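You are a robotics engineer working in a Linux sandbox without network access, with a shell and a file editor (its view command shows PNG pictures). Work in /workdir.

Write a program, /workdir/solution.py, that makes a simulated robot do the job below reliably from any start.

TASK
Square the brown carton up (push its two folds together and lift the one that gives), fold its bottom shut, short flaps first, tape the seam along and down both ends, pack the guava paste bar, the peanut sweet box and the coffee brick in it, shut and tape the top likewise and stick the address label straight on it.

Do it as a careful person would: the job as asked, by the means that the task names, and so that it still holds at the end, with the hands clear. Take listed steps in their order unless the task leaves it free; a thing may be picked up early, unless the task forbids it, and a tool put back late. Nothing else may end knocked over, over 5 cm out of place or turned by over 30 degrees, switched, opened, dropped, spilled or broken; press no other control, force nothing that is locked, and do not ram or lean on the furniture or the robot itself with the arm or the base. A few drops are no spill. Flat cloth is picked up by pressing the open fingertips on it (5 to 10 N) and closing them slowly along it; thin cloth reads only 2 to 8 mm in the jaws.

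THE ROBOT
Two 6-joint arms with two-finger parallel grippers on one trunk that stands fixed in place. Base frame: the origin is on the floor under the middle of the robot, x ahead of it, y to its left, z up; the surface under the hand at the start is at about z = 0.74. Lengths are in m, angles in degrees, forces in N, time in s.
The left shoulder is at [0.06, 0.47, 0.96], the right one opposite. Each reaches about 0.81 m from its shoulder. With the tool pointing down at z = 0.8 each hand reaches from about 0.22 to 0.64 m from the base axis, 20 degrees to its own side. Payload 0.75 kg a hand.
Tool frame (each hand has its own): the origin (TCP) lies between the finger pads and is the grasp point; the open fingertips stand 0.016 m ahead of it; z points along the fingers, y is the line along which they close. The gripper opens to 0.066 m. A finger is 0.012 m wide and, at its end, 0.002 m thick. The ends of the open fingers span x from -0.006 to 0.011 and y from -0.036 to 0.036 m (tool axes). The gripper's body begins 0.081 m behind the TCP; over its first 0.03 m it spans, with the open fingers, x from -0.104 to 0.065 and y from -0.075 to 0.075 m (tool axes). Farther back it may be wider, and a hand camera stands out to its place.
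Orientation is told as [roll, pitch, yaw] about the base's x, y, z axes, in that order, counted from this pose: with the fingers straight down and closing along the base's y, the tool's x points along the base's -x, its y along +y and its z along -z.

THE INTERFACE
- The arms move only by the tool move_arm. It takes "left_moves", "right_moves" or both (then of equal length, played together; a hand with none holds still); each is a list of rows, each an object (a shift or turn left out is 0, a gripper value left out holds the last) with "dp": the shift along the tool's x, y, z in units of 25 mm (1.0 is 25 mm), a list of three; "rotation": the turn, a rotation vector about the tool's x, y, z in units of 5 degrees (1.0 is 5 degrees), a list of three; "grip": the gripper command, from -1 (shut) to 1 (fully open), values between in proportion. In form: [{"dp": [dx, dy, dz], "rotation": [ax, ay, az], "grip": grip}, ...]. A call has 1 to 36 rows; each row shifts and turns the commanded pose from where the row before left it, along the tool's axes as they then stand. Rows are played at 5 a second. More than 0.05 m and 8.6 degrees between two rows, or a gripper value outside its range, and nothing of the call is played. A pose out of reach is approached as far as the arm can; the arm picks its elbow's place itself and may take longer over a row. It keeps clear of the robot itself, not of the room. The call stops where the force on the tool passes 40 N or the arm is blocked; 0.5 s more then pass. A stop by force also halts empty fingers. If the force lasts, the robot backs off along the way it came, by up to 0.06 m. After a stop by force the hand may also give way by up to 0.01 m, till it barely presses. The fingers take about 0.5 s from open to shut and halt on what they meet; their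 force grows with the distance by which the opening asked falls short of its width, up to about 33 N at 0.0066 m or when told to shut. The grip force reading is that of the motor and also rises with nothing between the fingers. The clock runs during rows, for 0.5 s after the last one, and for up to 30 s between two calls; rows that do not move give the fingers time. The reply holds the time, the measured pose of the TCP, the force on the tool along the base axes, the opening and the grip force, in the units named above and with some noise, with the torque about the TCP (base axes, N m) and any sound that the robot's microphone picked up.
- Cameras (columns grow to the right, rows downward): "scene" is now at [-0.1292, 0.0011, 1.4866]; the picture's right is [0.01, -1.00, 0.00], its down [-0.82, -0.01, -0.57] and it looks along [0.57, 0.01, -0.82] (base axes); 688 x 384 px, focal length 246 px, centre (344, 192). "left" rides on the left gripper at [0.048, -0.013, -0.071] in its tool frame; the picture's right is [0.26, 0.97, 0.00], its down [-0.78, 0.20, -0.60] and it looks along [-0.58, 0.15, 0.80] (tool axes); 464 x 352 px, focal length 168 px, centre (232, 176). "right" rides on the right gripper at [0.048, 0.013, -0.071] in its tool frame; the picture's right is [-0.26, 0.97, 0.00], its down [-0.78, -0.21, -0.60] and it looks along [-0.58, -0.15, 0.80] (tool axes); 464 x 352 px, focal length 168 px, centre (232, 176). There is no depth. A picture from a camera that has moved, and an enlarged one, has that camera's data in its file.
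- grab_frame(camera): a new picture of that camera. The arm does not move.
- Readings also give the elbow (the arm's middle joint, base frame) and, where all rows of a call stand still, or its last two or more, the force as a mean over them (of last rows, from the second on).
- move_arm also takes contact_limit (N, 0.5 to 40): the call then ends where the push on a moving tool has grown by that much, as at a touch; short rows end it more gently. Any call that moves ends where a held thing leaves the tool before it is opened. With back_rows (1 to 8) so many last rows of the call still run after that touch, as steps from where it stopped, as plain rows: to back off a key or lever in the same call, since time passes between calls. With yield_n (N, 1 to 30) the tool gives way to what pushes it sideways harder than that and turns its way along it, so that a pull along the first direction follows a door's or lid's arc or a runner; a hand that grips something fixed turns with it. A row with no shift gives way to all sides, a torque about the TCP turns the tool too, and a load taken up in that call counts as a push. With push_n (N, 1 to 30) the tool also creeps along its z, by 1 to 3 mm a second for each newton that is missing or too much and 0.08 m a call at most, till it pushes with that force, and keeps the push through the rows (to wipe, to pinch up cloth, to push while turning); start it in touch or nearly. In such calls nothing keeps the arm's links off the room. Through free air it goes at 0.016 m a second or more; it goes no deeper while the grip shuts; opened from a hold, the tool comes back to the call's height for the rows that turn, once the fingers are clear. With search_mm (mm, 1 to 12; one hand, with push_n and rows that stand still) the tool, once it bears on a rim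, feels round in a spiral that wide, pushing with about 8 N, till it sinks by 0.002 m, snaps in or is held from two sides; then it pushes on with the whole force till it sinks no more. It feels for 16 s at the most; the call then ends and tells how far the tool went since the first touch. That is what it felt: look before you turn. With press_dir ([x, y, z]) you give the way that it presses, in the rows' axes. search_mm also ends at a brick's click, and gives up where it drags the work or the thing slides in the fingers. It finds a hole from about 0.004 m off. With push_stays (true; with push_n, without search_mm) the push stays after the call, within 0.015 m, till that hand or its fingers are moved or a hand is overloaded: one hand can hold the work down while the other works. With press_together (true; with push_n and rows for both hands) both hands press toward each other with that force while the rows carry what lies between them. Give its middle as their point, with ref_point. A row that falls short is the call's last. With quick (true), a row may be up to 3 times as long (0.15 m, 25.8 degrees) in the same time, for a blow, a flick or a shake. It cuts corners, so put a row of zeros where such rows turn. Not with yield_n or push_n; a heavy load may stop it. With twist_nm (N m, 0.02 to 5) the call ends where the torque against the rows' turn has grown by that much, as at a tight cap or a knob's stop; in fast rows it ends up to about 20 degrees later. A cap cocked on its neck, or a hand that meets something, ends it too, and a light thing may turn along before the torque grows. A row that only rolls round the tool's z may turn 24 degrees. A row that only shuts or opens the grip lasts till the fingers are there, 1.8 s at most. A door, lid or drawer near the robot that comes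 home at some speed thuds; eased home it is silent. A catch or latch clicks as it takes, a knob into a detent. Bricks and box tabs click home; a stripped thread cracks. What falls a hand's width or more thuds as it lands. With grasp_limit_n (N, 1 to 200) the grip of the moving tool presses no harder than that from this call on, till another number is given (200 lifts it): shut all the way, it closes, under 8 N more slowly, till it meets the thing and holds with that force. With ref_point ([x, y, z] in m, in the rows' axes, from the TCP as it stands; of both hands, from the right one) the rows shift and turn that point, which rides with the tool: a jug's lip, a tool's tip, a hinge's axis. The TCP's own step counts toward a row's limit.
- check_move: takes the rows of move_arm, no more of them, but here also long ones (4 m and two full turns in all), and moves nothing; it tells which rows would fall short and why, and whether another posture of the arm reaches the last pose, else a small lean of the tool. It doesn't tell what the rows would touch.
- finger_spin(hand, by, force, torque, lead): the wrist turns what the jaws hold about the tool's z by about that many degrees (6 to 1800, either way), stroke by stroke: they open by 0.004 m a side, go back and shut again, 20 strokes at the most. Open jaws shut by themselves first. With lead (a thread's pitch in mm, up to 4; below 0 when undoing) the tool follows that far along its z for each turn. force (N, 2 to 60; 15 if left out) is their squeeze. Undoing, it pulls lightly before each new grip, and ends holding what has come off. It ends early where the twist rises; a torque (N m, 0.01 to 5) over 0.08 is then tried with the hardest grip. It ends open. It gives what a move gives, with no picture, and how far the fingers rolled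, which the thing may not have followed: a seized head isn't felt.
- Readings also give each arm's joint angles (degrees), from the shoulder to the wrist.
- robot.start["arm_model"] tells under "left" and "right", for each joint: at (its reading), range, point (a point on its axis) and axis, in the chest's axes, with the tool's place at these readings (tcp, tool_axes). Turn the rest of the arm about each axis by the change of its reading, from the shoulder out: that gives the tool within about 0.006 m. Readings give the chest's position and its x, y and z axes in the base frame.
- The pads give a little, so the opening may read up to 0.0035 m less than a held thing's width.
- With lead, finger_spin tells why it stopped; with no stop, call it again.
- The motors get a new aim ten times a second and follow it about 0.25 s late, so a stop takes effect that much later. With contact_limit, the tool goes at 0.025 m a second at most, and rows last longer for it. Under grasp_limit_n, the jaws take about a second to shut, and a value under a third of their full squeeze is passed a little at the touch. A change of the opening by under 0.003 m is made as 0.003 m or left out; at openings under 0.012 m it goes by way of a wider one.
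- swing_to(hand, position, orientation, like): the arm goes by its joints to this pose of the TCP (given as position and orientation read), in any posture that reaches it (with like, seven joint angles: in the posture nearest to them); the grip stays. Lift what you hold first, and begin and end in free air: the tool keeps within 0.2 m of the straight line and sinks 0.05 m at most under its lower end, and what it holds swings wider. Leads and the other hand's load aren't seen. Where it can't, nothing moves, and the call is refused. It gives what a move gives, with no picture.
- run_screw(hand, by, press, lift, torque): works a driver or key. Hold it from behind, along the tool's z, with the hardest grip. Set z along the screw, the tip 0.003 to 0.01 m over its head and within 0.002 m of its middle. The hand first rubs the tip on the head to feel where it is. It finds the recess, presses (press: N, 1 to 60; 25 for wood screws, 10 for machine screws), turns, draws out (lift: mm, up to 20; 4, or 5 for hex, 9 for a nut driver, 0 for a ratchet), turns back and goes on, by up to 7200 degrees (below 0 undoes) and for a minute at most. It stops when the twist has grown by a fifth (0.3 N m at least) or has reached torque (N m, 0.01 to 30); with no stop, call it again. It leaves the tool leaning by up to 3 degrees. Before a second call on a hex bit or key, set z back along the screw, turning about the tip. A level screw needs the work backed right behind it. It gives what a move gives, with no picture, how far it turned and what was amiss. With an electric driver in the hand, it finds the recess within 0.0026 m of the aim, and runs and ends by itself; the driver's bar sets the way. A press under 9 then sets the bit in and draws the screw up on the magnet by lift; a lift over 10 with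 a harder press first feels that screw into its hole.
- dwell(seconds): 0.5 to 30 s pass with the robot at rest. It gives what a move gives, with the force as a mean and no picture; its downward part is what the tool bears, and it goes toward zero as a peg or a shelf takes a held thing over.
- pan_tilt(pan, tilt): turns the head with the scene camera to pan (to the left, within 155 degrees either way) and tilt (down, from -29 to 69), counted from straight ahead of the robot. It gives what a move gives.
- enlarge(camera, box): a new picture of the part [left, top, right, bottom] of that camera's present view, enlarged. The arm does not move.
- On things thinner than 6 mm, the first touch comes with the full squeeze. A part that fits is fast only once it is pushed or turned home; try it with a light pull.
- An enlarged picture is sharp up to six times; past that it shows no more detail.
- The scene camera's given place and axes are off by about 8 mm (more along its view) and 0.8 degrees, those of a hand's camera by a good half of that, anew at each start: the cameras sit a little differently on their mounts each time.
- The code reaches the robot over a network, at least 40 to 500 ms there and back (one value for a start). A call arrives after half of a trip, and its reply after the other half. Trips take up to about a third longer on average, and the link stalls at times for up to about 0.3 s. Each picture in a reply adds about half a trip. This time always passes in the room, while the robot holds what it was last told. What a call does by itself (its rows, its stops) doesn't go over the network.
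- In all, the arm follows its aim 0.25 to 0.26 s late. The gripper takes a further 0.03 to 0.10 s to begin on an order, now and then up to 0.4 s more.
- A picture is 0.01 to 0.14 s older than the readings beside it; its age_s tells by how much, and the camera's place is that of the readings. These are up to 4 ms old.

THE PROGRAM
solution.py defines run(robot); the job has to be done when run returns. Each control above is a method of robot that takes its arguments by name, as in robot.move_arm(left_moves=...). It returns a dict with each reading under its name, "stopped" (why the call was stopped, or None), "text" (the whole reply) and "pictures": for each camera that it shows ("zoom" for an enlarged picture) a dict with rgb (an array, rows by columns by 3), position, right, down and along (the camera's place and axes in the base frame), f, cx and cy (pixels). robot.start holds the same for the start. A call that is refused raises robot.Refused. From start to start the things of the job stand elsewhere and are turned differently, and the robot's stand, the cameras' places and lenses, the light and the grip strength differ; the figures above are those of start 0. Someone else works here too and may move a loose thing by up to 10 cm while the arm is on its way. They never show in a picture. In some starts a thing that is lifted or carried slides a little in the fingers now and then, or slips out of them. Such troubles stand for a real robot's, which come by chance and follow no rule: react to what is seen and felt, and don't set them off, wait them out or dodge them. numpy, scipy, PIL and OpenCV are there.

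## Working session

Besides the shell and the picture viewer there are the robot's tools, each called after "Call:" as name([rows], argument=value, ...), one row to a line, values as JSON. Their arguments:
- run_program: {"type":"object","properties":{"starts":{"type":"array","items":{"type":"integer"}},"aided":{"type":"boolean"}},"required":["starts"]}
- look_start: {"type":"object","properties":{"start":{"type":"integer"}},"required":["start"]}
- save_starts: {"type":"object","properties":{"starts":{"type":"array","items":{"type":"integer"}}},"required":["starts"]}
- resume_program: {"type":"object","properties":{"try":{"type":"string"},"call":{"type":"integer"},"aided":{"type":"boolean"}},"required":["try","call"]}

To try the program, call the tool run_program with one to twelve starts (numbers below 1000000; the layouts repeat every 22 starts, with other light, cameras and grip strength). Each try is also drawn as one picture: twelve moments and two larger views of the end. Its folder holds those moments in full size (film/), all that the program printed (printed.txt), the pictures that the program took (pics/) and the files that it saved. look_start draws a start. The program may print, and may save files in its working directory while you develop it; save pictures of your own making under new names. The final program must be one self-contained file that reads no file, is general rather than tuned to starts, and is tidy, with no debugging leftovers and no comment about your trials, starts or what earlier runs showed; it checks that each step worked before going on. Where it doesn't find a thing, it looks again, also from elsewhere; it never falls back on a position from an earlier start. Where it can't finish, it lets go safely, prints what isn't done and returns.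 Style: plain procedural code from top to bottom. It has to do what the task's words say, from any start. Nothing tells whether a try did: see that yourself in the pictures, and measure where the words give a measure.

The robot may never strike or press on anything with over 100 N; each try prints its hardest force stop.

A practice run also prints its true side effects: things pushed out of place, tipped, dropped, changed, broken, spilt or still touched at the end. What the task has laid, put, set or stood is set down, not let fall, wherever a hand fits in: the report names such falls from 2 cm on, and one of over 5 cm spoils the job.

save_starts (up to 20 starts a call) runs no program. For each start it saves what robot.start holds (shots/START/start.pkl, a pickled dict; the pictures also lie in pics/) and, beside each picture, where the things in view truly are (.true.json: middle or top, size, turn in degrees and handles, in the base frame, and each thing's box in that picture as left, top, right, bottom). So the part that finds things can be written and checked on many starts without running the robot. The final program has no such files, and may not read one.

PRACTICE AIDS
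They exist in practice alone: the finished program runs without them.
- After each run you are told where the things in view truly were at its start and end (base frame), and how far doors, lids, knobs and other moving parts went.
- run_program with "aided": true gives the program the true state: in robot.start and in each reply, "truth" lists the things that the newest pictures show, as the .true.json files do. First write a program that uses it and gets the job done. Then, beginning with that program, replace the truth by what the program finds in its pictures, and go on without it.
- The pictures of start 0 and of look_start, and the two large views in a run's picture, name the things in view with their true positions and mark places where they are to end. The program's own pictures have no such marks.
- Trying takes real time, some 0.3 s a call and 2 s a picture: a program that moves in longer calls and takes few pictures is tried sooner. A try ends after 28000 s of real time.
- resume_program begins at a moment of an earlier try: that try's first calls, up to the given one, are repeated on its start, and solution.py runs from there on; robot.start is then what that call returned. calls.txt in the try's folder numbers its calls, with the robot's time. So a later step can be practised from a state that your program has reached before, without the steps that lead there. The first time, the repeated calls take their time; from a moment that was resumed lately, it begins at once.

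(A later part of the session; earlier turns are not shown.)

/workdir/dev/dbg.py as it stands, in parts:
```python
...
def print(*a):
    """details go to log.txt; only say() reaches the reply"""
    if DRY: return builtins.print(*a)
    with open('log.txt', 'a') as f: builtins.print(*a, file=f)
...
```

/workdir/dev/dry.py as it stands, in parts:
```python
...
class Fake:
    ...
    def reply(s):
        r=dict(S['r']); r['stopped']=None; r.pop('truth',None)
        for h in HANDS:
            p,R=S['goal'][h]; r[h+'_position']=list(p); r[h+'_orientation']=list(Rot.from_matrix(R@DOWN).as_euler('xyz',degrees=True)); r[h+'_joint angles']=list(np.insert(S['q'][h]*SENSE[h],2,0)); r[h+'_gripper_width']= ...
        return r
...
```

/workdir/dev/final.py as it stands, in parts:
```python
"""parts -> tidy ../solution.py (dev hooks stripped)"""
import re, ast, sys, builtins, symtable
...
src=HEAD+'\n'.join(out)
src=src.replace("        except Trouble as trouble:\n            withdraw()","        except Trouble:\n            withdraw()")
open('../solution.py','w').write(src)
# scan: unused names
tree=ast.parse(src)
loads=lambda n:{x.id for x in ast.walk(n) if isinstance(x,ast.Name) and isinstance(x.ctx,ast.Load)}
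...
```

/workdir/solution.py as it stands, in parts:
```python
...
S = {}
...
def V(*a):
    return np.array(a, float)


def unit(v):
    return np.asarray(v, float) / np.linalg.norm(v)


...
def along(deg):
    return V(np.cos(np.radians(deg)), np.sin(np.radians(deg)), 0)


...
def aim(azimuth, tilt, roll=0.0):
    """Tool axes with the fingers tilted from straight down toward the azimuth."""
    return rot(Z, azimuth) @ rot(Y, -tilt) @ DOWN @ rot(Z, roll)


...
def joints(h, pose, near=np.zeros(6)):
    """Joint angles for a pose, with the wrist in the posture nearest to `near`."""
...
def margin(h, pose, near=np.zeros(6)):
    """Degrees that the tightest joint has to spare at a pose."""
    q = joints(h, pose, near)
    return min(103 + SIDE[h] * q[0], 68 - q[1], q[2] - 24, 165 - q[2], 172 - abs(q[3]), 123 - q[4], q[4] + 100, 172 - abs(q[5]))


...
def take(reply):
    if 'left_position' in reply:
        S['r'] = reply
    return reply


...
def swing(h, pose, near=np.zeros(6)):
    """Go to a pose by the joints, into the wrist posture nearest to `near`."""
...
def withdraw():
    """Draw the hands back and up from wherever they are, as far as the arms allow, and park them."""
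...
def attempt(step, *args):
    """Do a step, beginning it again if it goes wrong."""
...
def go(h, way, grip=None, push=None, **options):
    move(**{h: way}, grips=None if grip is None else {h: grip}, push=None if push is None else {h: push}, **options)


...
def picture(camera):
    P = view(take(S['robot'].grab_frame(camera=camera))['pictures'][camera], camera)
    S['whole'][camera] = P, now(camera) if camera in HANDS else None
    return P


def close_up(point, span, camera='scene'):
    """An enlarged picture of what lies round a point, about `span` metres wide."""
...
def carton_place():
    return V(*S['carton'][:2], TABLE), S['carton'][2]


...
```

View /tmp/m.png

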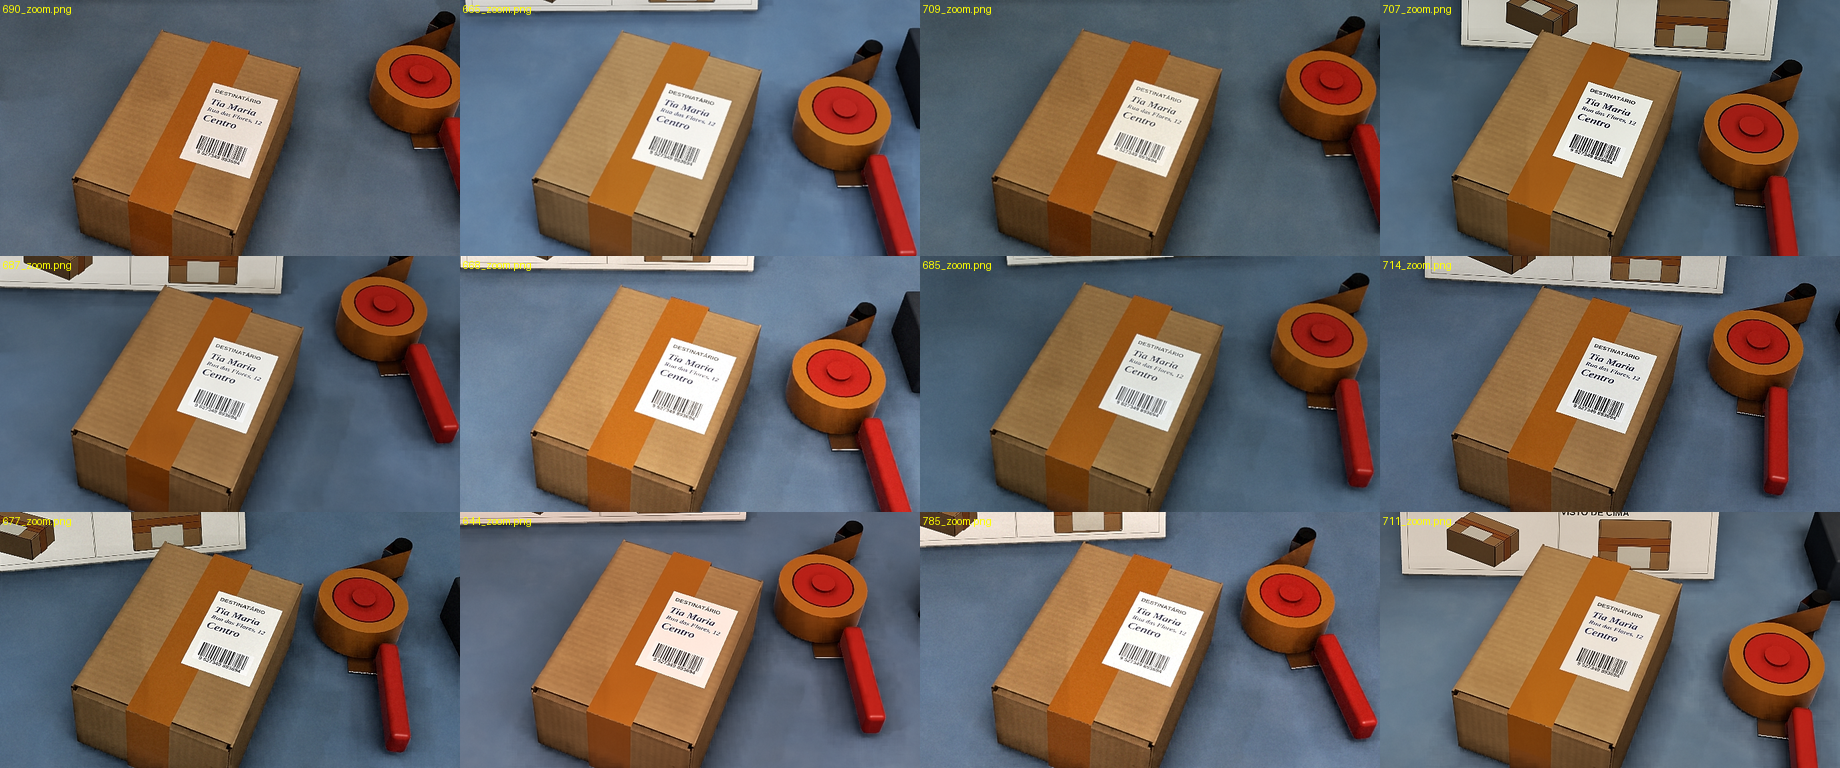

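```bash
cd /workdir; sed -n 1,330p solution.py
```

```text
"""Square a flat carton up, shut and tape its bottom, pack three wares in it, shut and tape its top, and label it.

Lengths are in metres, angles in degrees and forces in newtons, all in the robot's base frame unless told otherwise.
A pose is a pair (position, axes). S holds what is known about the arms and the state of the work.
Each step checks its result and raises Trouble if it failed; it is then begun again from a fresh look.
"""
import re
from contextlib import suppress
import numpy as np
import cv2
from scipy.optimize import least_squares, minimize
from scipy.spatial.transform import Rotation as Rot

X, Y, Z = np.eye(3)
DOWN = np.diag([-1.0, 1.0, -1.0])
HANDS = ('left', 'right')
SIDE = {'left': 1, 'right': -1}
SHOULDER = {'left': np.array([0.06, 0.47, 0.96]), 'right': np.array([0.06, -0.47, 0.96])}
TABLE = 0.74
TIP = 0.0155
STIFFNESS = np.array([78.0, 750.0, 700.0, 33.0, 110.0, 8.0])
SENSE = {'left': np.array([-1, 1, 1, -1, 1, -1]), 'right': np.ones(6)}
PARK = (-10, -15, 100, 0, 80, 0)
S = {}


class Trouble(Exception):
    """A step could not be done."""


# ---------------------------------------------------------------- geometry

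def V(*a):
    return np.array(a, float)


def unit(v):
    return np.asarray(v, float) / np.linalg.norm(v)


def rot(axis, deg):
    return cv2.Rodrigues(unit(axis) * np.radians(deg))[0]


def turned(v):
    return cv2.Rodrigues(np.radians(v))[0]


def rotvec(R):
    return Rot.from_matrix(R).as_rotvec(degrees=True)


def wrap(a, period=360.0):
    return (a + period / 2) % period - period / 2


def heading(v):
    return np.degrees(np.arctan2(v[1], v[0]))


def along(deg):
    return V(np.cos(np.radians(deg)), np.sin(np.radians(deg)), 0)


def frame(z, y):
    """Tool axes with the fingers along z, closing as nearly as may be along y."""
    z = unit(z)
    y = unit(y - z * (z @ y))
    return np.stack([np.cross(y, z), y, z], 1)


def aim(azimuth, tilt, roll=0.0):
    """Tool axes with the fingers tilted from straight down toward the azimuth."""
    return rot(Z, azimuth) @ rot(Y, -tilt) @ DOWN @ rot(Z, roll)


def tip(p, R):
    """The pose that puts the middle of the fingertips at p."""
    return p - TIP * R[:, 2], R


def poke(p, azimuth, tilt):
    return tip(p, aim(azimuth, tilt))


def between(a, b, t):
    return a[0] + (b[0] - a[0]) * t, a[1] @ turned(rotvec(a[1].T @ b[1]) * t)


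def forward(h, q):
    """Pose of the TCP at the joint angles q."""
    R, p = rot(Z, q[0]) @ rot(Y, q[1]), SHOULDER[h]
    p = p + R @ V(0.06, 0, 0.3)
    R = R @ rot(Y, q[2])
    p = p + 0.3 * R[:, 2]
    R = R @ rot(Z, q[3]) @ rot(Y, q[4]) @ rot(Z, q[5])
    return p + 0.2 * R[:, 2], R


def joints(h, pose, near=np.zeros(6)):
    """Joint angles for a pose, with the wrist in the posture nearest to `near`."""
    p, R = pose
    w = p - 0.2 * R[:, 2] - SHOULDER[h]
    d = np.clip(np.linalg.norm(w), 0.05, 0.6055)
    lift = np.degrees(np.arctan2(np.hypot(w[0], w[1]), w[2]))
    upper = lift - np.degrees(np.arccos((0.0036 + d * d) / (0.61188 * d)))
    lower = lift + np.degrees(np.arccos((d * d - 0.0036) / (0.6 * d)))
    M = (rot(Z, heading(w)) @ rot(Y, lower)).T @ R
    bend, a = np.degrees(np.arccos(np.clip(M[2, 2], -1, 1))), heading(M[:, 2])
    if abs(wrap(a - near[3])) > 90:
        a, bend = a + 180, -bend
    a = near[3] + wrap(a - near[3])
    roll = heading(((rot(Z, a) @ rot(Y, bend)).T @ M)[:, 0])
    return V(heading(w), upper - 11.31, lower - upper + 11.31, a, bend, near[5] + wrap(roll - near[5]))


def margin(h, pose, near=np.zeros(6)):
    """Degrees that the tightest joint has to spare at a pose."""
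    q = joints(h, pose, near)
    return min(103 + SIDE[h] * q[0], 68 - q[1], q[2] - 24, 165 - q[2], 172 - abs(q[3]), 123 - q[4], q[4] + 100, 172 - abs(q[5]))


# ---------------------------------------------------------------- arms

def take(reply):
    if 'left_position' in reply:
        S['r'] = reply
    return reply


def wait(seconds):
    take(S['robot'].dwell(seconds=seconds))


def told(h):
    """The hand's pose as the motors tell it."""
    r = S['r']
    return V(*r[h + '_position']), Rot.from_euler('xyz', r[h + '_orientation'], degrees=True).as_matrix() @ DOWN


def read_joints(h):
    return joints(h, told(h), np.delete(S['r'][h + '_joint angles'], 2) * SENSE[h]) + S['offset'][h]


def now(h):
    return forward(h, read_joints(h))


def width(h):
    return S['r'][h + '_gripper_width']


def holds(h, least=0.001, most=0.064):
    return least < width(h) < most and S['r'][h + '_grip_force'] > 5


def torques(h, q, push, point=TIP * Z):
    """Joint torques with which a point that rides with the tool pushes with the given force."""
    R, p, axes, points = np.eye(3), SHOULDER[h], [], []
    for axis, angle, link in zip((Z, Y, Y, Z, Y, Z), q, (0 * Z, V(0.06, 0, 0.3), 0.3 * Z, 0 * Z, 0.2 * Z, point)):
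        axes.append(R @ axis)
        points.append(p)
        R = R @ rot(axis, angle)
        p = p + R @ link
    return np.cross(axes, p - np.array(points)) @ push


def give(h, d):
    """How far the fingertips yield along d for each newton."""
    return np.sum(torques(h, S['q'][h], d) ** 2 / STIFFNESS)


def lead(h, q):
    """What the command has to lie beyond the joint angles q, for sag, friction and the push asked."""
    upper, hand = 0.306 * np.sin(np.radians(q[1] + 11.3)), 0.7 * torques(h, q, -Z)
    hand[1] = 0.15 * forward(h, q)[1][:, 2] @ along(q[0])
    drag = V(0.15, 0.52 + 1.6 * max(upper, 0), 0.52, 0.22, 0.27, 0.25)
    sag = V(0, -0.45 - 3.3 * upper - 1.9 * hand[1], -0.4, -1.6 * hand[3], -0.15 * np.cos(np.radians(q[3])) - 1.6 * hand[4], 0)
    effort = torques(h, q, S['push'][h], S['point'][h]) + torques(h, q, *S['load'][h])
    return drag * S['slip'][h] + sag + S['bias'][h] + np.degrees(effort / STIFFNESS) - S['offset'][h]


def bear(h, weight=0.0, middle=0 * Z, point=TIP * Z):
    """Note what the hand carries, and with which point of that it will push; both in the tool's axes."""
    S['load'][h], S['point'][h] = (weight * Z, middle), point


def adopt(h):
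    """Take the place where the hand is for the place where it should be."""
    S['goal'][h], S['q'][h] = now(h), read_joints(h)


def settle(h, push):
    """Start afresh from the readings, knowing only with what force the hand pushes."""
    adopt(h)
    S['push'][h] = push
    S['cmd'][h] = forward(h, S['q'][h] + lead(h, S['q'][h]))[0], S['cmd'][h][1]


def begin(robot):
    S.update(robot=robot, goal={}, q={}, cmd={}, slip={}, bias={}, push={}, point={}, load={}, whole={}, taken={}, drifted=set(HANDS))
    S.update(offset={h: np.zeros(6) for h in HANDS}, mount={c: np.zeros(6) for c in HANDS + ('scene',)})
    take(robot.start)
    for h in HANDS:
        S['slip'][h], S['bias'][h], S['push'][h] = np.zeros(6), np.zeros(6), np.zeros(3)
        bear(h)
        adopt(h)
        S['cmd'][h] = forward(h, S['q'][h] + lead(h, S['q'][h]))


def commands(paths, push):
    """For each row, the pose to send to each hand, so that it passes its path with the push asked."""
    count = len(next(iter(paths.values())))
    steps = {h: (f - S['push'][h]) / count for h, f in push.items()}
    sent = [{h: S['cmd'][h] for h in paths}]
    for k in range(count):
        row, last = {}, sent[-1]
        for h, path in paths.items():
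            q = joints(h, path[k], S['q'][h])
            S['push'][h] = S['push'][h] + steps.get(h, 0)
            S['slip'][h] = np.clip(S['slip'][h] + (q - S['q'][h]) / 0.2, -1, 1)
            S['q'][h], S['goal'][h], row[h] = q, path[k], forward(h, q + lead(h, q))
        n = 1 + int(max(max(np.linalg.norm(row[h][0] - last[h][0]) / 0.048,
                            np.linalg.norm(rotvec(last[h][1].T @ row[h][1])) / 8.4) for h in paths))
        sent += [{h: between(last[h], row[h], (i + 1) / n) for h in paths} for i in range(n)]
    return sent


def play(paths, grips, push=None, **options):
    """Play poses at five a second, easing over to the push asked."""
    everything = commands(paths, push or {})
    for first in range(0, len(everything) - 1, 36):
        sent, rows = everything[first:first + 37], {}
        for h in paths:
            rows[h + '_moves'] = [{'dp': (a[h][1].T @ (b[h][0] - a[h][0]) / 0.025).tolist(),
                                   'rotation': (rotvec(a[h][1].T @ b[h][1]) / 5).tolist(),
                                   **({'grip': float(grips[h])} if h in grips else {})} for a, b in zip(sent, sent[1:])]
        reply = take(S['robot'].move_arm(**rows, **options))
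        S['cmd'].update(sent[-1])
        if first + 37 >= len(everything):
            S['q'].update({h: joints(h, S['goal'][h], read_joints(h)) for h in paths if abs(read_joints(h) - S['q'][h])[3] > 90})
        why = reply['stopped'] or next((key for key in reply if 'out of reach' in key), None)
        if why or 'push_n' in options:
            S['drifted'] |= set(paths)
        if why:
            row = re.search(r'row (\d+)', why)
            for h in paths:
                adopt(h)
                S['push'][h] = np.zeros(3)
                if not reply['stopped']:
                    S['cmd'][h] = forward(h, S['q'][h] + lead(h, S['q'][h]))
                elif row and "row's line" in why:
                    k = min(int(row.group(1)), len(sent) - 1)
                    (a, _), (b, R) = sent[k - 1][h], sent[k][h]
                    S['cmd'][h] = a + (b - a) * ((told(h)[0] - a) @ (b - a)) / ((b - a) @ (b - a) + 1e-9), R
                else:
                    S['cmd'][h] = told(h)
            raise Trouble('a move was cut short (%s)' % why.split(';')[0])


def move(left=None, right=None, speed=0.18, turn=35, grips=None, hold=0, **options):
    """Move one or both hands in straight lines through a pose or a list of poses."""
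    ways = {h: w if isinstance(w, list) else [w] for h, w in zip(HANDS, (left, right)) if w is not None}
    paths, last = {h: [] for h in ways}, dict(S['goal'])
    for k in range(max(len(w) for w in ways.values())):
        goal = {h: w[min(k, len(w) - 1)] for h, w in ways.items()}
        n = max(max(np.linalg.norm(goal[h][0] - last[h][0]) / speed,
                    np.linalg.norm(rotvec(last[h][1].T @ goal[h][1])) / turn) for h in ways)
        n = max(1, int(np.ceil(5 * n - 1e-6)))
        for h in ways:
            paths[h] += [between(last[h], goal[h], (i + 1) / n) for i in range(n)]
        last.update(goal)
    play({h: paths[h] + [last[h]] * hold for h in ways}, grips or {}, **options)


def glide(goal, **options):
    """Move the arms evenly to these joint angles."""
    rows = 1 + int(max(np.abs((q - S['q'][h]) / (6, 6, 7, 9, 9, 12)).max() for h, q in goal.items()))
    play({h: [forward(h, S['q'][h] + (q - S['q'][h]) * (k + 1) / rows) for k in range(rows)] for h, q in goal.items()}, {}, **options)


def swing(h, pose, near=np.zeros(6)):
    """Go to a pose by the joints, into the wrist posture nearest to `near`."""
    def reaches(q):
        slip = np.clip((q - S['q'][h]) / 0.2, -1, 1)
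        S['slip'][h], S['bias'][h], S['push'][h] = slip, np.zeros(6), np.zeros(3)
        p, R = forward(h, q + lead(h, q))
        with suppress(S['robot'].Refused):
            reply = take(S['robot'].swing_to(hand=h, position=p.tolist(), like=np.insert(q * SENSE[h], 2, 0).tolist(),
                                             orientation=Rot.from_matrix(R @ DOWN).as_euler('xyz', degrees=True).tolist()))
            S['goal'][h], S['q'][h], S['cmd'][h] = forward(h, q), q, (p, R)
            S['drifted'].discard(h)
            require(not reply['stopped'], 'the %s arm met something' % h)
            return True
    goal = joints(h, pose, near)
    if not reaches(goal):
        for q in ((goal + S['q'][h]) / 2 + V(0, -8, -5, 0, 0, 0), goal):
            if not reaches(q):
                glide({h: q})


def park(*hands):
    """Take the hands up and aside, out of the scene camera's way."""
    for h in hands:
        swing(h, forward(h, PARK * SENSE[h]))


def back(pose, d):
    return pose[0] - d * pose[1][:, 2], pose[1]


def withdraw():
    """Draw the hands back and up from wherever they are, as far as the arms allow, and park them."""
    for h in HANDS:
        if not holds(h):
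            bear(h)
        if np.abs(S['q'][h] - PARK * SENSE[h]).max() > 3:
            for way in (-0.06 * S['goal'][h][1][:, 2], 0.08 * Z + 0.04 * unit(SHOULDER[h] - S['goal'][h][0])):
                if S['goal'][h][0][2] < 1.04:
                    with suppress(Trouble):
                        shift(h, way, push=0 * Z)
            park(h)


def put_back(h, hanging=0):
    """Set what the hand holds down where it was taken; in an arc if its far end (1) or near end (-1) hangs down."""
    def arc(a):
        return p + 0.1 * np.sin(a) * Z - 0.08 * hanging * (1 - np.cos(a)) * R[:, 0] * (1, 1, 0), R
    (p, R), posture = S['taken'].pop(h)
    withdraw()
```

```bash
cd /workdir; tail -110 solution.py
```

```text
    """Pinch the label's free end and peel it off its feeder."""
    def spare(skew):
        poses = [label_pose(c, x[2], skew, *w) for w in ((-0.03, 0.04, 18), (0.013, 0.006, 18), (0.033, 0.1, 28), (0.033, 0.17, 25))]
        return min(min(margin('right', pose, PEELING), abs(joints('right', pose, PEELING)[4]) - 10) for pose in poses) - 0.2 * abs(skew - 50)
    def at(*w):
        return label_pose(c, x[2], skew, *w)
    x = find('label', flat_on(LABEL, FEEDER), range(-60, 61, 15), -1, 0.5)
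    c = V(*x[:2], FEEDER)
    skew = max(range(25, 76, 5), key=spare)
    swing('right', back(at(0, 0.03, 18), 0.06), PEELING)
    go('right', back(at(0.013, 0.006, 18), 0.05), grip=0.1, speed=0.05)
    arrive('right')
    stays(flat_on(LABEL, FEEDER), x, 0.5)
    go('right', at(0.013, 0.006, 18), speed=0.04, hold=1)
    grip('right', -1, grasp_limit_n=200)
    S['taken']['right'], S['skew'] = (S['goal']['right'], S['q']['right']), skew
    go('right', [at(*w) for w in ((0.015, 0.02, 22), (0.022, 0.04, 27), (0.033, 0.065, 28), (0.033, 0.1, 28))], speed=0.04)
    go('right', at(0.033, 0.17, 25), speed=0.08)
    if confirm(flat_on(LABEL, FEEDER), x, 0.5) is not None:
        del S['taken']['right']
        raise Trouble('the label is still on its feeder')


def label_on_carton():
    """The middle and turn of the label that lies on the carton."""
    find_carton()
    c, yaw = label_place()
    x = confirm(flat_on(LABEL, c[2]), V(*c[:2], yaw), 0.5)
    require(x is not None and np.linalg.norm(x[:2] - c[:2]) < 0.04, 'the label is not on the carton')
    require(abs(x[2] - yaw) < 10, 'the label does not lie straight')
    return V(*x[:2], c[2]), x[2]


def lay_label():
    """Set the label's far end on the carton, lower the rest after it, and hold it down while the gluey fingers let go."""
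    def at(*w):
        return label_pose(c, yaw, S['skew'], *w)
    def anchor(z):
        return poke(c + 0.02 * along(yaw) + z * Z, yaw - 80, 50)
    if 'right' not in S['taken']:
        carry(LABELLING)
        peel_label()
    find_carton()
    c, yaw = label_place()
    glide({'right': joints('right', at(0.03, 0.13, 25), LAYING)})
    go('right', at(0.03, 0.09, 25), speed=0.05)
    arrive('right')
    carton_stays()
    for a, slant in ((48, 30), (42, 30), (36, 28), (28, 26), (20, 24), (12, 22), (6, 22)):
        go('right', at(0.114 - 0.1 * np.cos(np.radians(a)), 0.1 * np.sin(np.radians(a)), slant), speed=0.03, hold=1)
    swing('left', back(anchor(0.06), 0.1))
    go('left', anchor(0.03), grip=0)
    learn('left')
    go('left', anchor(0.004), speed=0.04, push=-5 * Z)
    press('left', 8)
    grip('right', -0.4)
    del S['taken']['right']
    go('right', back(S['goal']['right'], 0.04), speed=0.02)
    shift('right', 0.13 * Z)
    go('left', anchor(0.04), speed=0.05, push=0 * Z)
    withdraw()


def press_label():
    """Dab the label down from end to end."""
    def fingers(e, z):
        return poke(c + e * along(yaw) + z * Z, yaw, 12)
    c, yaw = label_on_carton()
    swing('right', fingers(0.048, 0.1))
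    go('right', fingers(0.048, 0.02), grip=0.3)
    arrive('right')
    for e in np.linspace(0.048, -0.048, 8):
        go('right', fingers(e, 0.014), speed=0.05)
        go('right', fingers(e, 0), speed=0.04, push=-7 * Z, hold=2)
        go('right', fingers(e, 0.016), push=0 * Z)
    withdraw()
    label_on_carton()


# ---------------------------------------------------------------- the job

def shutting(end):
    return [('folding the %s short flaps' % end, fold_short), ('folding the %s long flaps' % end, fold_long), ('taping the ' + end, tape)]


STEPS = [('calibrating', calibrate), ('squaring the carton up', square), ('standing it on end', stand),
         *shutting('bottom'), ('turning the carton over', flip),
         *[('packing the ' + name, pack, name, side) for name, side in zip(GOODS, (-1, 1, 0))],
         *shutting('top'), ('laying the label on', lay_label), ('pressing the label down', press_label)]


def let_go():
    """Put back whatever the hands still hold, and take them out of the way."""
    for needed, action, *args in ((holds_ware(), put_back, 'left'), ('right' in S['taken'], put_back, 'right'),
                                  (holds_gun(), lay_gun), (True, withdraw)):
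        if needed:
            with suppress(Trouble, S['robot'].Refused):
                action(*args)


def run(robot):
    begin(robot)
    for k, (_, step, *args) in enumerate(STEPS):
        try:
            attempt(step, *args)
        except (Trouble, robot.Refused) as trouble:
            let_go()
            print('Stopped, because %s. Not done: %s.' % (trouble, ', '.join(name for name, *_ in STEPS[k:])))
            return
    print('The carton is packed, taped and labelled.')
```

```bash
cd /workdir; grep -n "def attempt" -A32 solution.py; grep -n "def picture" -A22 solution.py; grep -n "def close_up" -A22 solution.py;  grep -n "def carton_place" -A8 solution.py; grep -n "^TAPING\|^LABELLING\|^PACKING" solution.py; grep -n "def flip" -A40 solution.py
```

```text
341:def attempt(step, *args):
342-    """Do a step, beginning it again if it goes wrong."""
343-    for _ in range(5):
344-        try:
345-            return step(*args)
346-        except Trouble:
347-            withdraw()
348-    return step(*args)
349-
350-
351-def go(h, way, grip=None, push=None, **options):
352-    move(**{h: way}, grips=None if grip is None else {h: grip}, push=None if push is None else {h: push}, **options)
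353-
354-
355-def shift(h, d, **options):
356-    go(h, (S['goal'][h][0] + d, S['goal'][h][1]), **options)
357-
358-
359-def grip(h, value, **options):
360-    play({h: [S['goal'][h]]}, {h: value}, **options)
361-
362-
363-def press(h, newtons):
364-    """Lean on what is under the fingertips, and go on leaning."""
365-    go(h, S['goal'][h], push_n=newtons, press_dir=list(S['goal'][h][1].T @ -Z), push_stays=True, hold=8)
366-    settle(h, -newtons * Z)
367-
368-
369-def learn(*hands):
370-    """In free air: learn by how much the joints miss their aim, and allow for it from now on."""
371-    for h in hands:
372-        p, R = now(h)
373-        if h in S['drifted']:
439:def picture(camera):
440-    P = view(take(S['robot'].grab_frame(camera=camera))['pictures'][camera], camera)
441-    S['whole'][camera] = P, now(camera) if camera in HANDS else None
442-    return P
443-
444-
445-def close_up(point, span, camera='scene'):
446-    """An enlarged picture of what lies round a point, about `span` metres wide."""
447-    P, pose = S['whole'][camera]
448-    if camera in HANDS:
449-        p, R = now(camera)
450-        point = pose[0] + pose[1] @ R.T @ (point - p)
451-    size = V(*P['rgb'].shape[1::-1])
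452-    half = size / 2 * min(1, P['f'] * span / np.linalg.norm(point - P['eye']) / size[0])
453-    c = np.clip(project(P, point), half, size - half)
454-    return view(take(S['robot'].enlarge(camera=camera, box=[*map(float, c - half), *map(float, c + half)]))['pictures']['zoom'], camera)
455-
456-
457-# ---------------------------------------------------------------- finding things
458-
459-def colours(P):
460-    """For each colour of interest, a map that is 1 where it shows, -1 where it does not, and 0 where it may be hidden."""
461-    hue, sat, val = cv2.split(cv2.cvtColor(cv2.GaussianBlur(P['rgb'].astype('f') / 255, (0, 0), 0.8), cv2.COLOR_RGB2HSV))
445:def close_up(point, span, camera='scene'):
446-    """An enlarged picture of what lies round a point, about `span` metres wide."""
447-    P, pose = S['whole'][camera]
448-    if camera in HANDS:
449-        p, R = now(camera)
450-        point = pose[0] + pose[1] @ R.T @ (point - p)
451-    size = V(*P['rgb'].shape[1::-1])
452-    half = size / 2 * min(1, P['f'] * span / np.linalg.norm(point - P['eye']) / size[0])
453-    c = np.clip(project(P, point), half, size - half)
454-    return view(take(S['robot'].enlarge(camera=camera, box=[*map(float, c - half), *map(float, c + half)]))['pictures']['zoom'], camera)
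455-
456-
457-# ---------------------------------------------------------------- finding things
458-
459-def colours(P):
460-    """For each colour of interest, a map that is 1 where it shows, -1 where it does not, and 0 where it may be hidden."""
461-    hue, sat, val = cv2.split(cv2.cvtColor(cv2.GaussianBlur(P['rgb'].astype('f') / 255, (0, 0), 0.8), cv2.COLOR_RGB2HSV))
462-    warm, red, green, blue = (hue > 17) & (hue < 50), (hue < 10) | (hue > 335), (hue > 60) & (hue < 175), (hue > 185) & (hue < 270)
463-    shows = {'brown': warm & (sat > 0.3) & (sat <= 0.7), 'orange': warm & (sat > 0.7), 'amber': warm & (sat > 0.4),
464-             'white': (sat < np.where(blue, 0.12, 0.24)) & (val > 0.55), 'red': red & (sat > 0.45), 'green': green & (sat > 0.3),
465-             'not blue': ~blue & (sat > 0.15)}
466-    hidden = (val < 0.09) | (val < 0.45) & ((sat * val < 0.05) | ~blue & (sat < 0.3))
467-    result = {name: np.where(cv2.morphologyEx(mask.astype(np.uint8), cv2.MORPH_CLOSE, np.ones((7, 7))), 1.0, -1.0) for name, mask in shows.items()}
707:def carton_place():
708-    return V(*S['carton'][:2], TABLE), S['carton'][2]
709-
710-
711-def find_carton():
712-    """The middle and turn of the standing carton."""
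713-    x = confirm(standing, S['carton'], 0.8)
714-    if x is None:
715-        x = find('carton', standing, [(S['carton'][2] + turn, shut) for turn in range(-45, 46, 15) for shut in (0, 52, 90)], 0, 0.8)
986:def flip():
987-    """Turn the taped carton over about its diagonal, with open jaws wedged on two opposite corners."""
988-    def hands(middle, height, diagonal, turn, slant, out=0.0):
989-        poses = {}
990-        for h, roll in (('left', turn - 18), ('right', 180 - turn)):
991-            R = aim(diagonal + 90 * (1 + SIDE[h]), 90, roll) @ rot(Y, slant * np.sign(np.cos(np.radians(roll))))
992-            poses[h] = tip(middle + height * Z + SIDE[h] * (0.1226 + out) * along(diagonal), R)
993-        return poses
994-    def carried(*way, **options):
995-        move(**{h: [hands(*w)[h] for w in way] for h in HANDS}, push={h: -8.5 * SIDE[h] * along(way[-1][2]) for h in HANDS}, **options)
996-        require(abs((lag('left') - lag('right')) @ along(way[-1][2])) < 0.04, 'the carton is not between the hands')
997-    m, yaw = carry(TAPING)
998-    ready = hands(m, 0.105, yaw + 60, 0, 38, 0.012)
999-    for h, near in (('left', np.zeros(6)), ('right', V(0, 0, 0, 55, 0, 60))):
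1000-        swing(h, back(ready[h], 0.13), near)
1001-    move(**drawn_back(ready, 0.05), grips=both(1), speed=0.1)
1002-    carton_stays()
1003-    move(**ready, speed=0.04)
1004-    learn(*HANDS)
1005-    move(**hands(m, 0.105, yaw + 60, 0, 38, 0.003), speed=0.03)
1006-    carried((m, 0.105, yaw + 60, 0, 38), hold=8)
1007-    carried((m, 0.14, yaw + 60, 0, 34), speed=0.04)
1008-    carried((MIDDLE, 0.2, 112, 0, 0), speed=0.06, turn=25)
1009-    carried(*[(MIDDLE, 0.2, 112, a, 0) for a in range(30, 181, 30)], turn=30)
1010-    carried((MIDDLE, 0.12, 120, 180, 34), speed=0.06, turn=25)
1011-    carried((MIDDLE, 0.08, 120, 180, 38), speed=0.03, hold=2)
1012-    move(**hands(MIDDLE, 0.08, 120, 180, 38, 0.012), push=both(0 * Z), speed=0.01)
1013-    withdraw()
1014-    S.update(carton=SQUARE_ON, rim=UPRIGHT, short=0, near=0, far=0)
1015-    find_carton()
1016-
1017-
1018-# ---------------------------------------------------------------- flaps
1019-
1020-JAMMED = 7
1021-
1022-
1023-def fold_short():
1024-    """Fold both short flaps in at once, so far that they stay down."""
1025-    def hands(angle, lift=0.0):
1026-        a = np.radians(angle)
```

```bash
cd /workdir/dev; cat > insp.py <<'EOF'
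"""Throwaway build: the tidy program + a log of stops, sounds and retries + a look at the far wall after each taping."""
s = open('old/f146/solution.py').read() if __import__('sys').argv[1:] == [] else open(__import__('sys').argv[1]).read()
s = s.replace("""        except Trouble:
            withdraw()
    return step(*args)""", """        except Trouble as trouble:
            print('RETRY', step.__name__, args, trouble, 'at', S['r']['clock'])
            withdraw()
    return step(*args)""")
s = s.replace("""def take(reply):
""", """def take(reply):
    if reply.get('stopped'):
        print('STOP', reply.get('clock'), reply['stopped'][:90])
    if 'thud' in str(reply.get('heard', '')):
        print('HEARD', reply.get('clock'), reply['heard'])
""")
s = s.replace("""            attempt(step, *args)
        except (Trouble, robot.Refused) as trouble:""", """            attempt(step, *args)
            if step is tape:
                inspect(k)
        except (Trouble, robot.Refused) as trouble:""")
s += '''

def inspect(k):
    import pickle
    m, yaw = carton_place()
    t, rim = along(yaw + 90), S['rim']
    p = m - 0.23 * t - 0.12 * along(yaw) + (rim + 0.07) * Z
    swing('right', (p + 0.05 * Z, aim(yaw + 25, 15)))
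    go('right', (p, aim(yaw + 25, 15)))
    picture('right')
    P = close_up(m - 0.1225 * t + (rim - 0.04) * Z, 0.3, 'right')
    cv2.imwrite('far%d.png' % k, P['rgb'][..., ::-1])
    pickle.dump((P, m, yaw, rim), open('far%d.pkl' % k, 'wb'))
    withdraw()
'''
open('../solution.py', 'w').write(s)
EOF
python3 insp.py; cd ..; python3 - <<'EOF'
import solution as s, numpy as np
for rim in (0.103,0.173):
    m,yaw=s.V(.435,-.04,.74),67
    t=s.along(yaw+90)
    p = m - 0.23 * t - 0.12 * s.along(yaw) + (rim + 0.07) * s.Z
    for dz in (0,.05):
        pose=(p+dz*s.Z,s.aim(yaw+25,15)); print(p, s.joints('right',pose).round(), s.margin('right',pose))
print(s.TAPING, s.INVERTED, s.UPRIGHT)
EOF
```

```text
[ 0.59982838 -0.24032874  0.913     ] [ 18.  51.  39.  14.  86. -74.] 14.824718133955898
[ 0.59982838 -0.24032874  0.913     ] [ 18.  54.  23.  15.  99. -71.] -1.2545185040671782
[ 0.59982838 -0.24032874  0.983     ] [ 18.  56.  16.  15. 104. -70.] -8.322570307145712
[ 0.59982838 -0.24032874  0.983     ] [ 18.  52.  16.  15. 108. -69.] -8.322570307145712
[ 4.1e-01 -4.0e-02  6.3e+01] 0.187 0.1025
```

```bash
cd /workdir; python3 - <<'EOF'
import solution as s, numpy as np
for rim in (0.103,0.187):
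    m,yaw=s.V(.42,-.04,.74),65
    t=s.along(yaw+90)
    p = m - 0.225 * t - 0.11 * s.along(yaw) + (rim + 0.02+0.3*(0.187-rim)) * s.Z
    for dz in (0,.05):
        R=s.aim(45,30,-50)
        pose=(p+dz*s.Z,R); eye=pose[0]+R@s.V(.048,.013,-.071); look=R@s.V(-.58,-.15,.8)
        w=m-.1225*t+(rim-.04)*s.Z
        print(p.round(3), s.joints('right',pose).round(), round(s.margin('right',pose)), 'eye',eye.round(3), 'off',((eye-w)@-t).round(3), 'ang',np.degrees(np.arccos(s.unit(w-eye)@look)).round(), 'incid', np.degrees(np.arccos(s.unit(eye-w)@-t)).round())
        for roll in (-70,-90,-110):
            R=s.aim(45,20,roll); pose=(p+dz*s.Z,R); eye=pose[0]+R@s.V(.048,.013,-.071); look=R@s.V(-.58,-.15,.8)
            print('   ',roll, s.joints('right',pose).round(), round(s.margin('right',pose)), 'off',((eye-w)@-t).round(3), 'ang',np.degrees(np.arccos(s.unit(w-eye)@look)).round(), 'incid', np.degrees(np.arccos(s.unit(eye-w)@-t)).round())
EOF
```

```text
[ 0.577 -0.235  0.888] [ 20.  31.  84.  19.  39. -87.] 37 eye [ 0.547 -0.305  0.929] off 0.105 ang 24.0 incid 65.0
    -70 [ 22.  35.  74.  10.  53. -98.] 33 off 0.123 ang 14.0 incid 61.0
    -90 [  22.   35.   74.   10.   53. -118.] 33 off 0.135 ang 11.0 incid 58.0
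    -110 [  22.   35.   74.   10.   53. -138.] 33 off 0.142 ang 14.0 incid 56.0
[ 0.577 -0.235  0.888] [ 20.  27.  80.  17.  46. -84.] 41 eye [ 0.547 -0.305  0.979] off 0.105 ang 26.0 incid 68.0
    -70 [ 22.  32.  69.   9.  61. -96.] 36 off 0.123 ang 12.0 incid 64.0
    -90 [  22.   32.   69.    9.   61. -116.] 36 off 0.135 ang 5.0 incid 62.0
    -110 [  22.   32.   69.    9.   61. -136.] 36 off 0.142 ang 7.0 incid 60.0
[ 0.577 -0.235  0.947] [ 20.  26.  79.  16.  48. -83.] 42 eye [ 0.547 -0.305  0.988] off 0.105 ang 24.0 incid 64.0
    -70 [ 22.  32.  68.   9.  62. -96.] 36 off 0.123 ang 17.0 incid 59.0
    -90 [  22.   32.   68.    9.   62. -116.] 36 off 0.135 ang 15.0 incid 56.0
    -110 [  22.   32.   68.    9.   62. -136.] 36 off 0.142 ang 19.0 incid 54.0
[ 0.577 -0.235  0.947] [ 20.  24.  73.  15.  56. -80.] 44 eye [ 0.547 -0.305  1.038] off 0.105 ang 24.0 incid 66.0
    -70 [ 22.  31.  60.   8.  71. -95.] 36 off 0.123 ang 12.0 incid 63.0
    -90 [  22.   31.   60.    8.   71. -115.] 36 off 0.135 ang 7.0 incid 60.0
    -110 [  22.   31.   60.    8.   71. -135.] 36 off 0.142 ang 10.0 incid 58.0
```

```bash
cd /workdir/dev; python3 - <<'EOF'
s=open('insp.py').read()
s=s.replace("p = m - 0.23 * t - 0.12 * along(yaw) + (rim + 0.07) * Z","p = m - 0.225 * t - 0.11 * along(yaw) + (rim + 0.03 + 0.3 * (0.187 - rim)) * Z").replace("aim(yaw + 25, 15)","aim(45, 20, -90)").replace("swing('right', (p + 0.05 * Z, aim(45, 20, -90)))","swing('right', (p + 0.07 * Z, aim(45, 20, -90)), V(0, 0, 0, 0, 60, -100))")
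open('insp.py','w').write(s)
EOF
python3 insp.py; tail -14 ../solution.py
```

```text
def inspect(k):
    import pickle
    m, yaw = carton_place()
    t, rim = along(yaw + 90), S['rim']
    p = m - 0.225 * t - 0.11 * along(yaw) + (rim + 0.03 + 0.3 * (0.187 - rim)) * Z
    swing('right', (p + 0.07 * Z, aim(45, 20, -90)), V(0, 0, 0, 0, 60, -100))
    go('right', (p, aim(45, 20, -90)))
    picture('right')
    P = close_up(m - 0.1225 * t + (rim - 0.04) * Z, 0.3, 'right')
    cv2.imwrite('far%d.png' % k, P['rgb'][..., ::-1])
    pickle.dump((P, m, yaw, rim), open('far%d.pkl' % k, 'wb'))
    withdraw()
```

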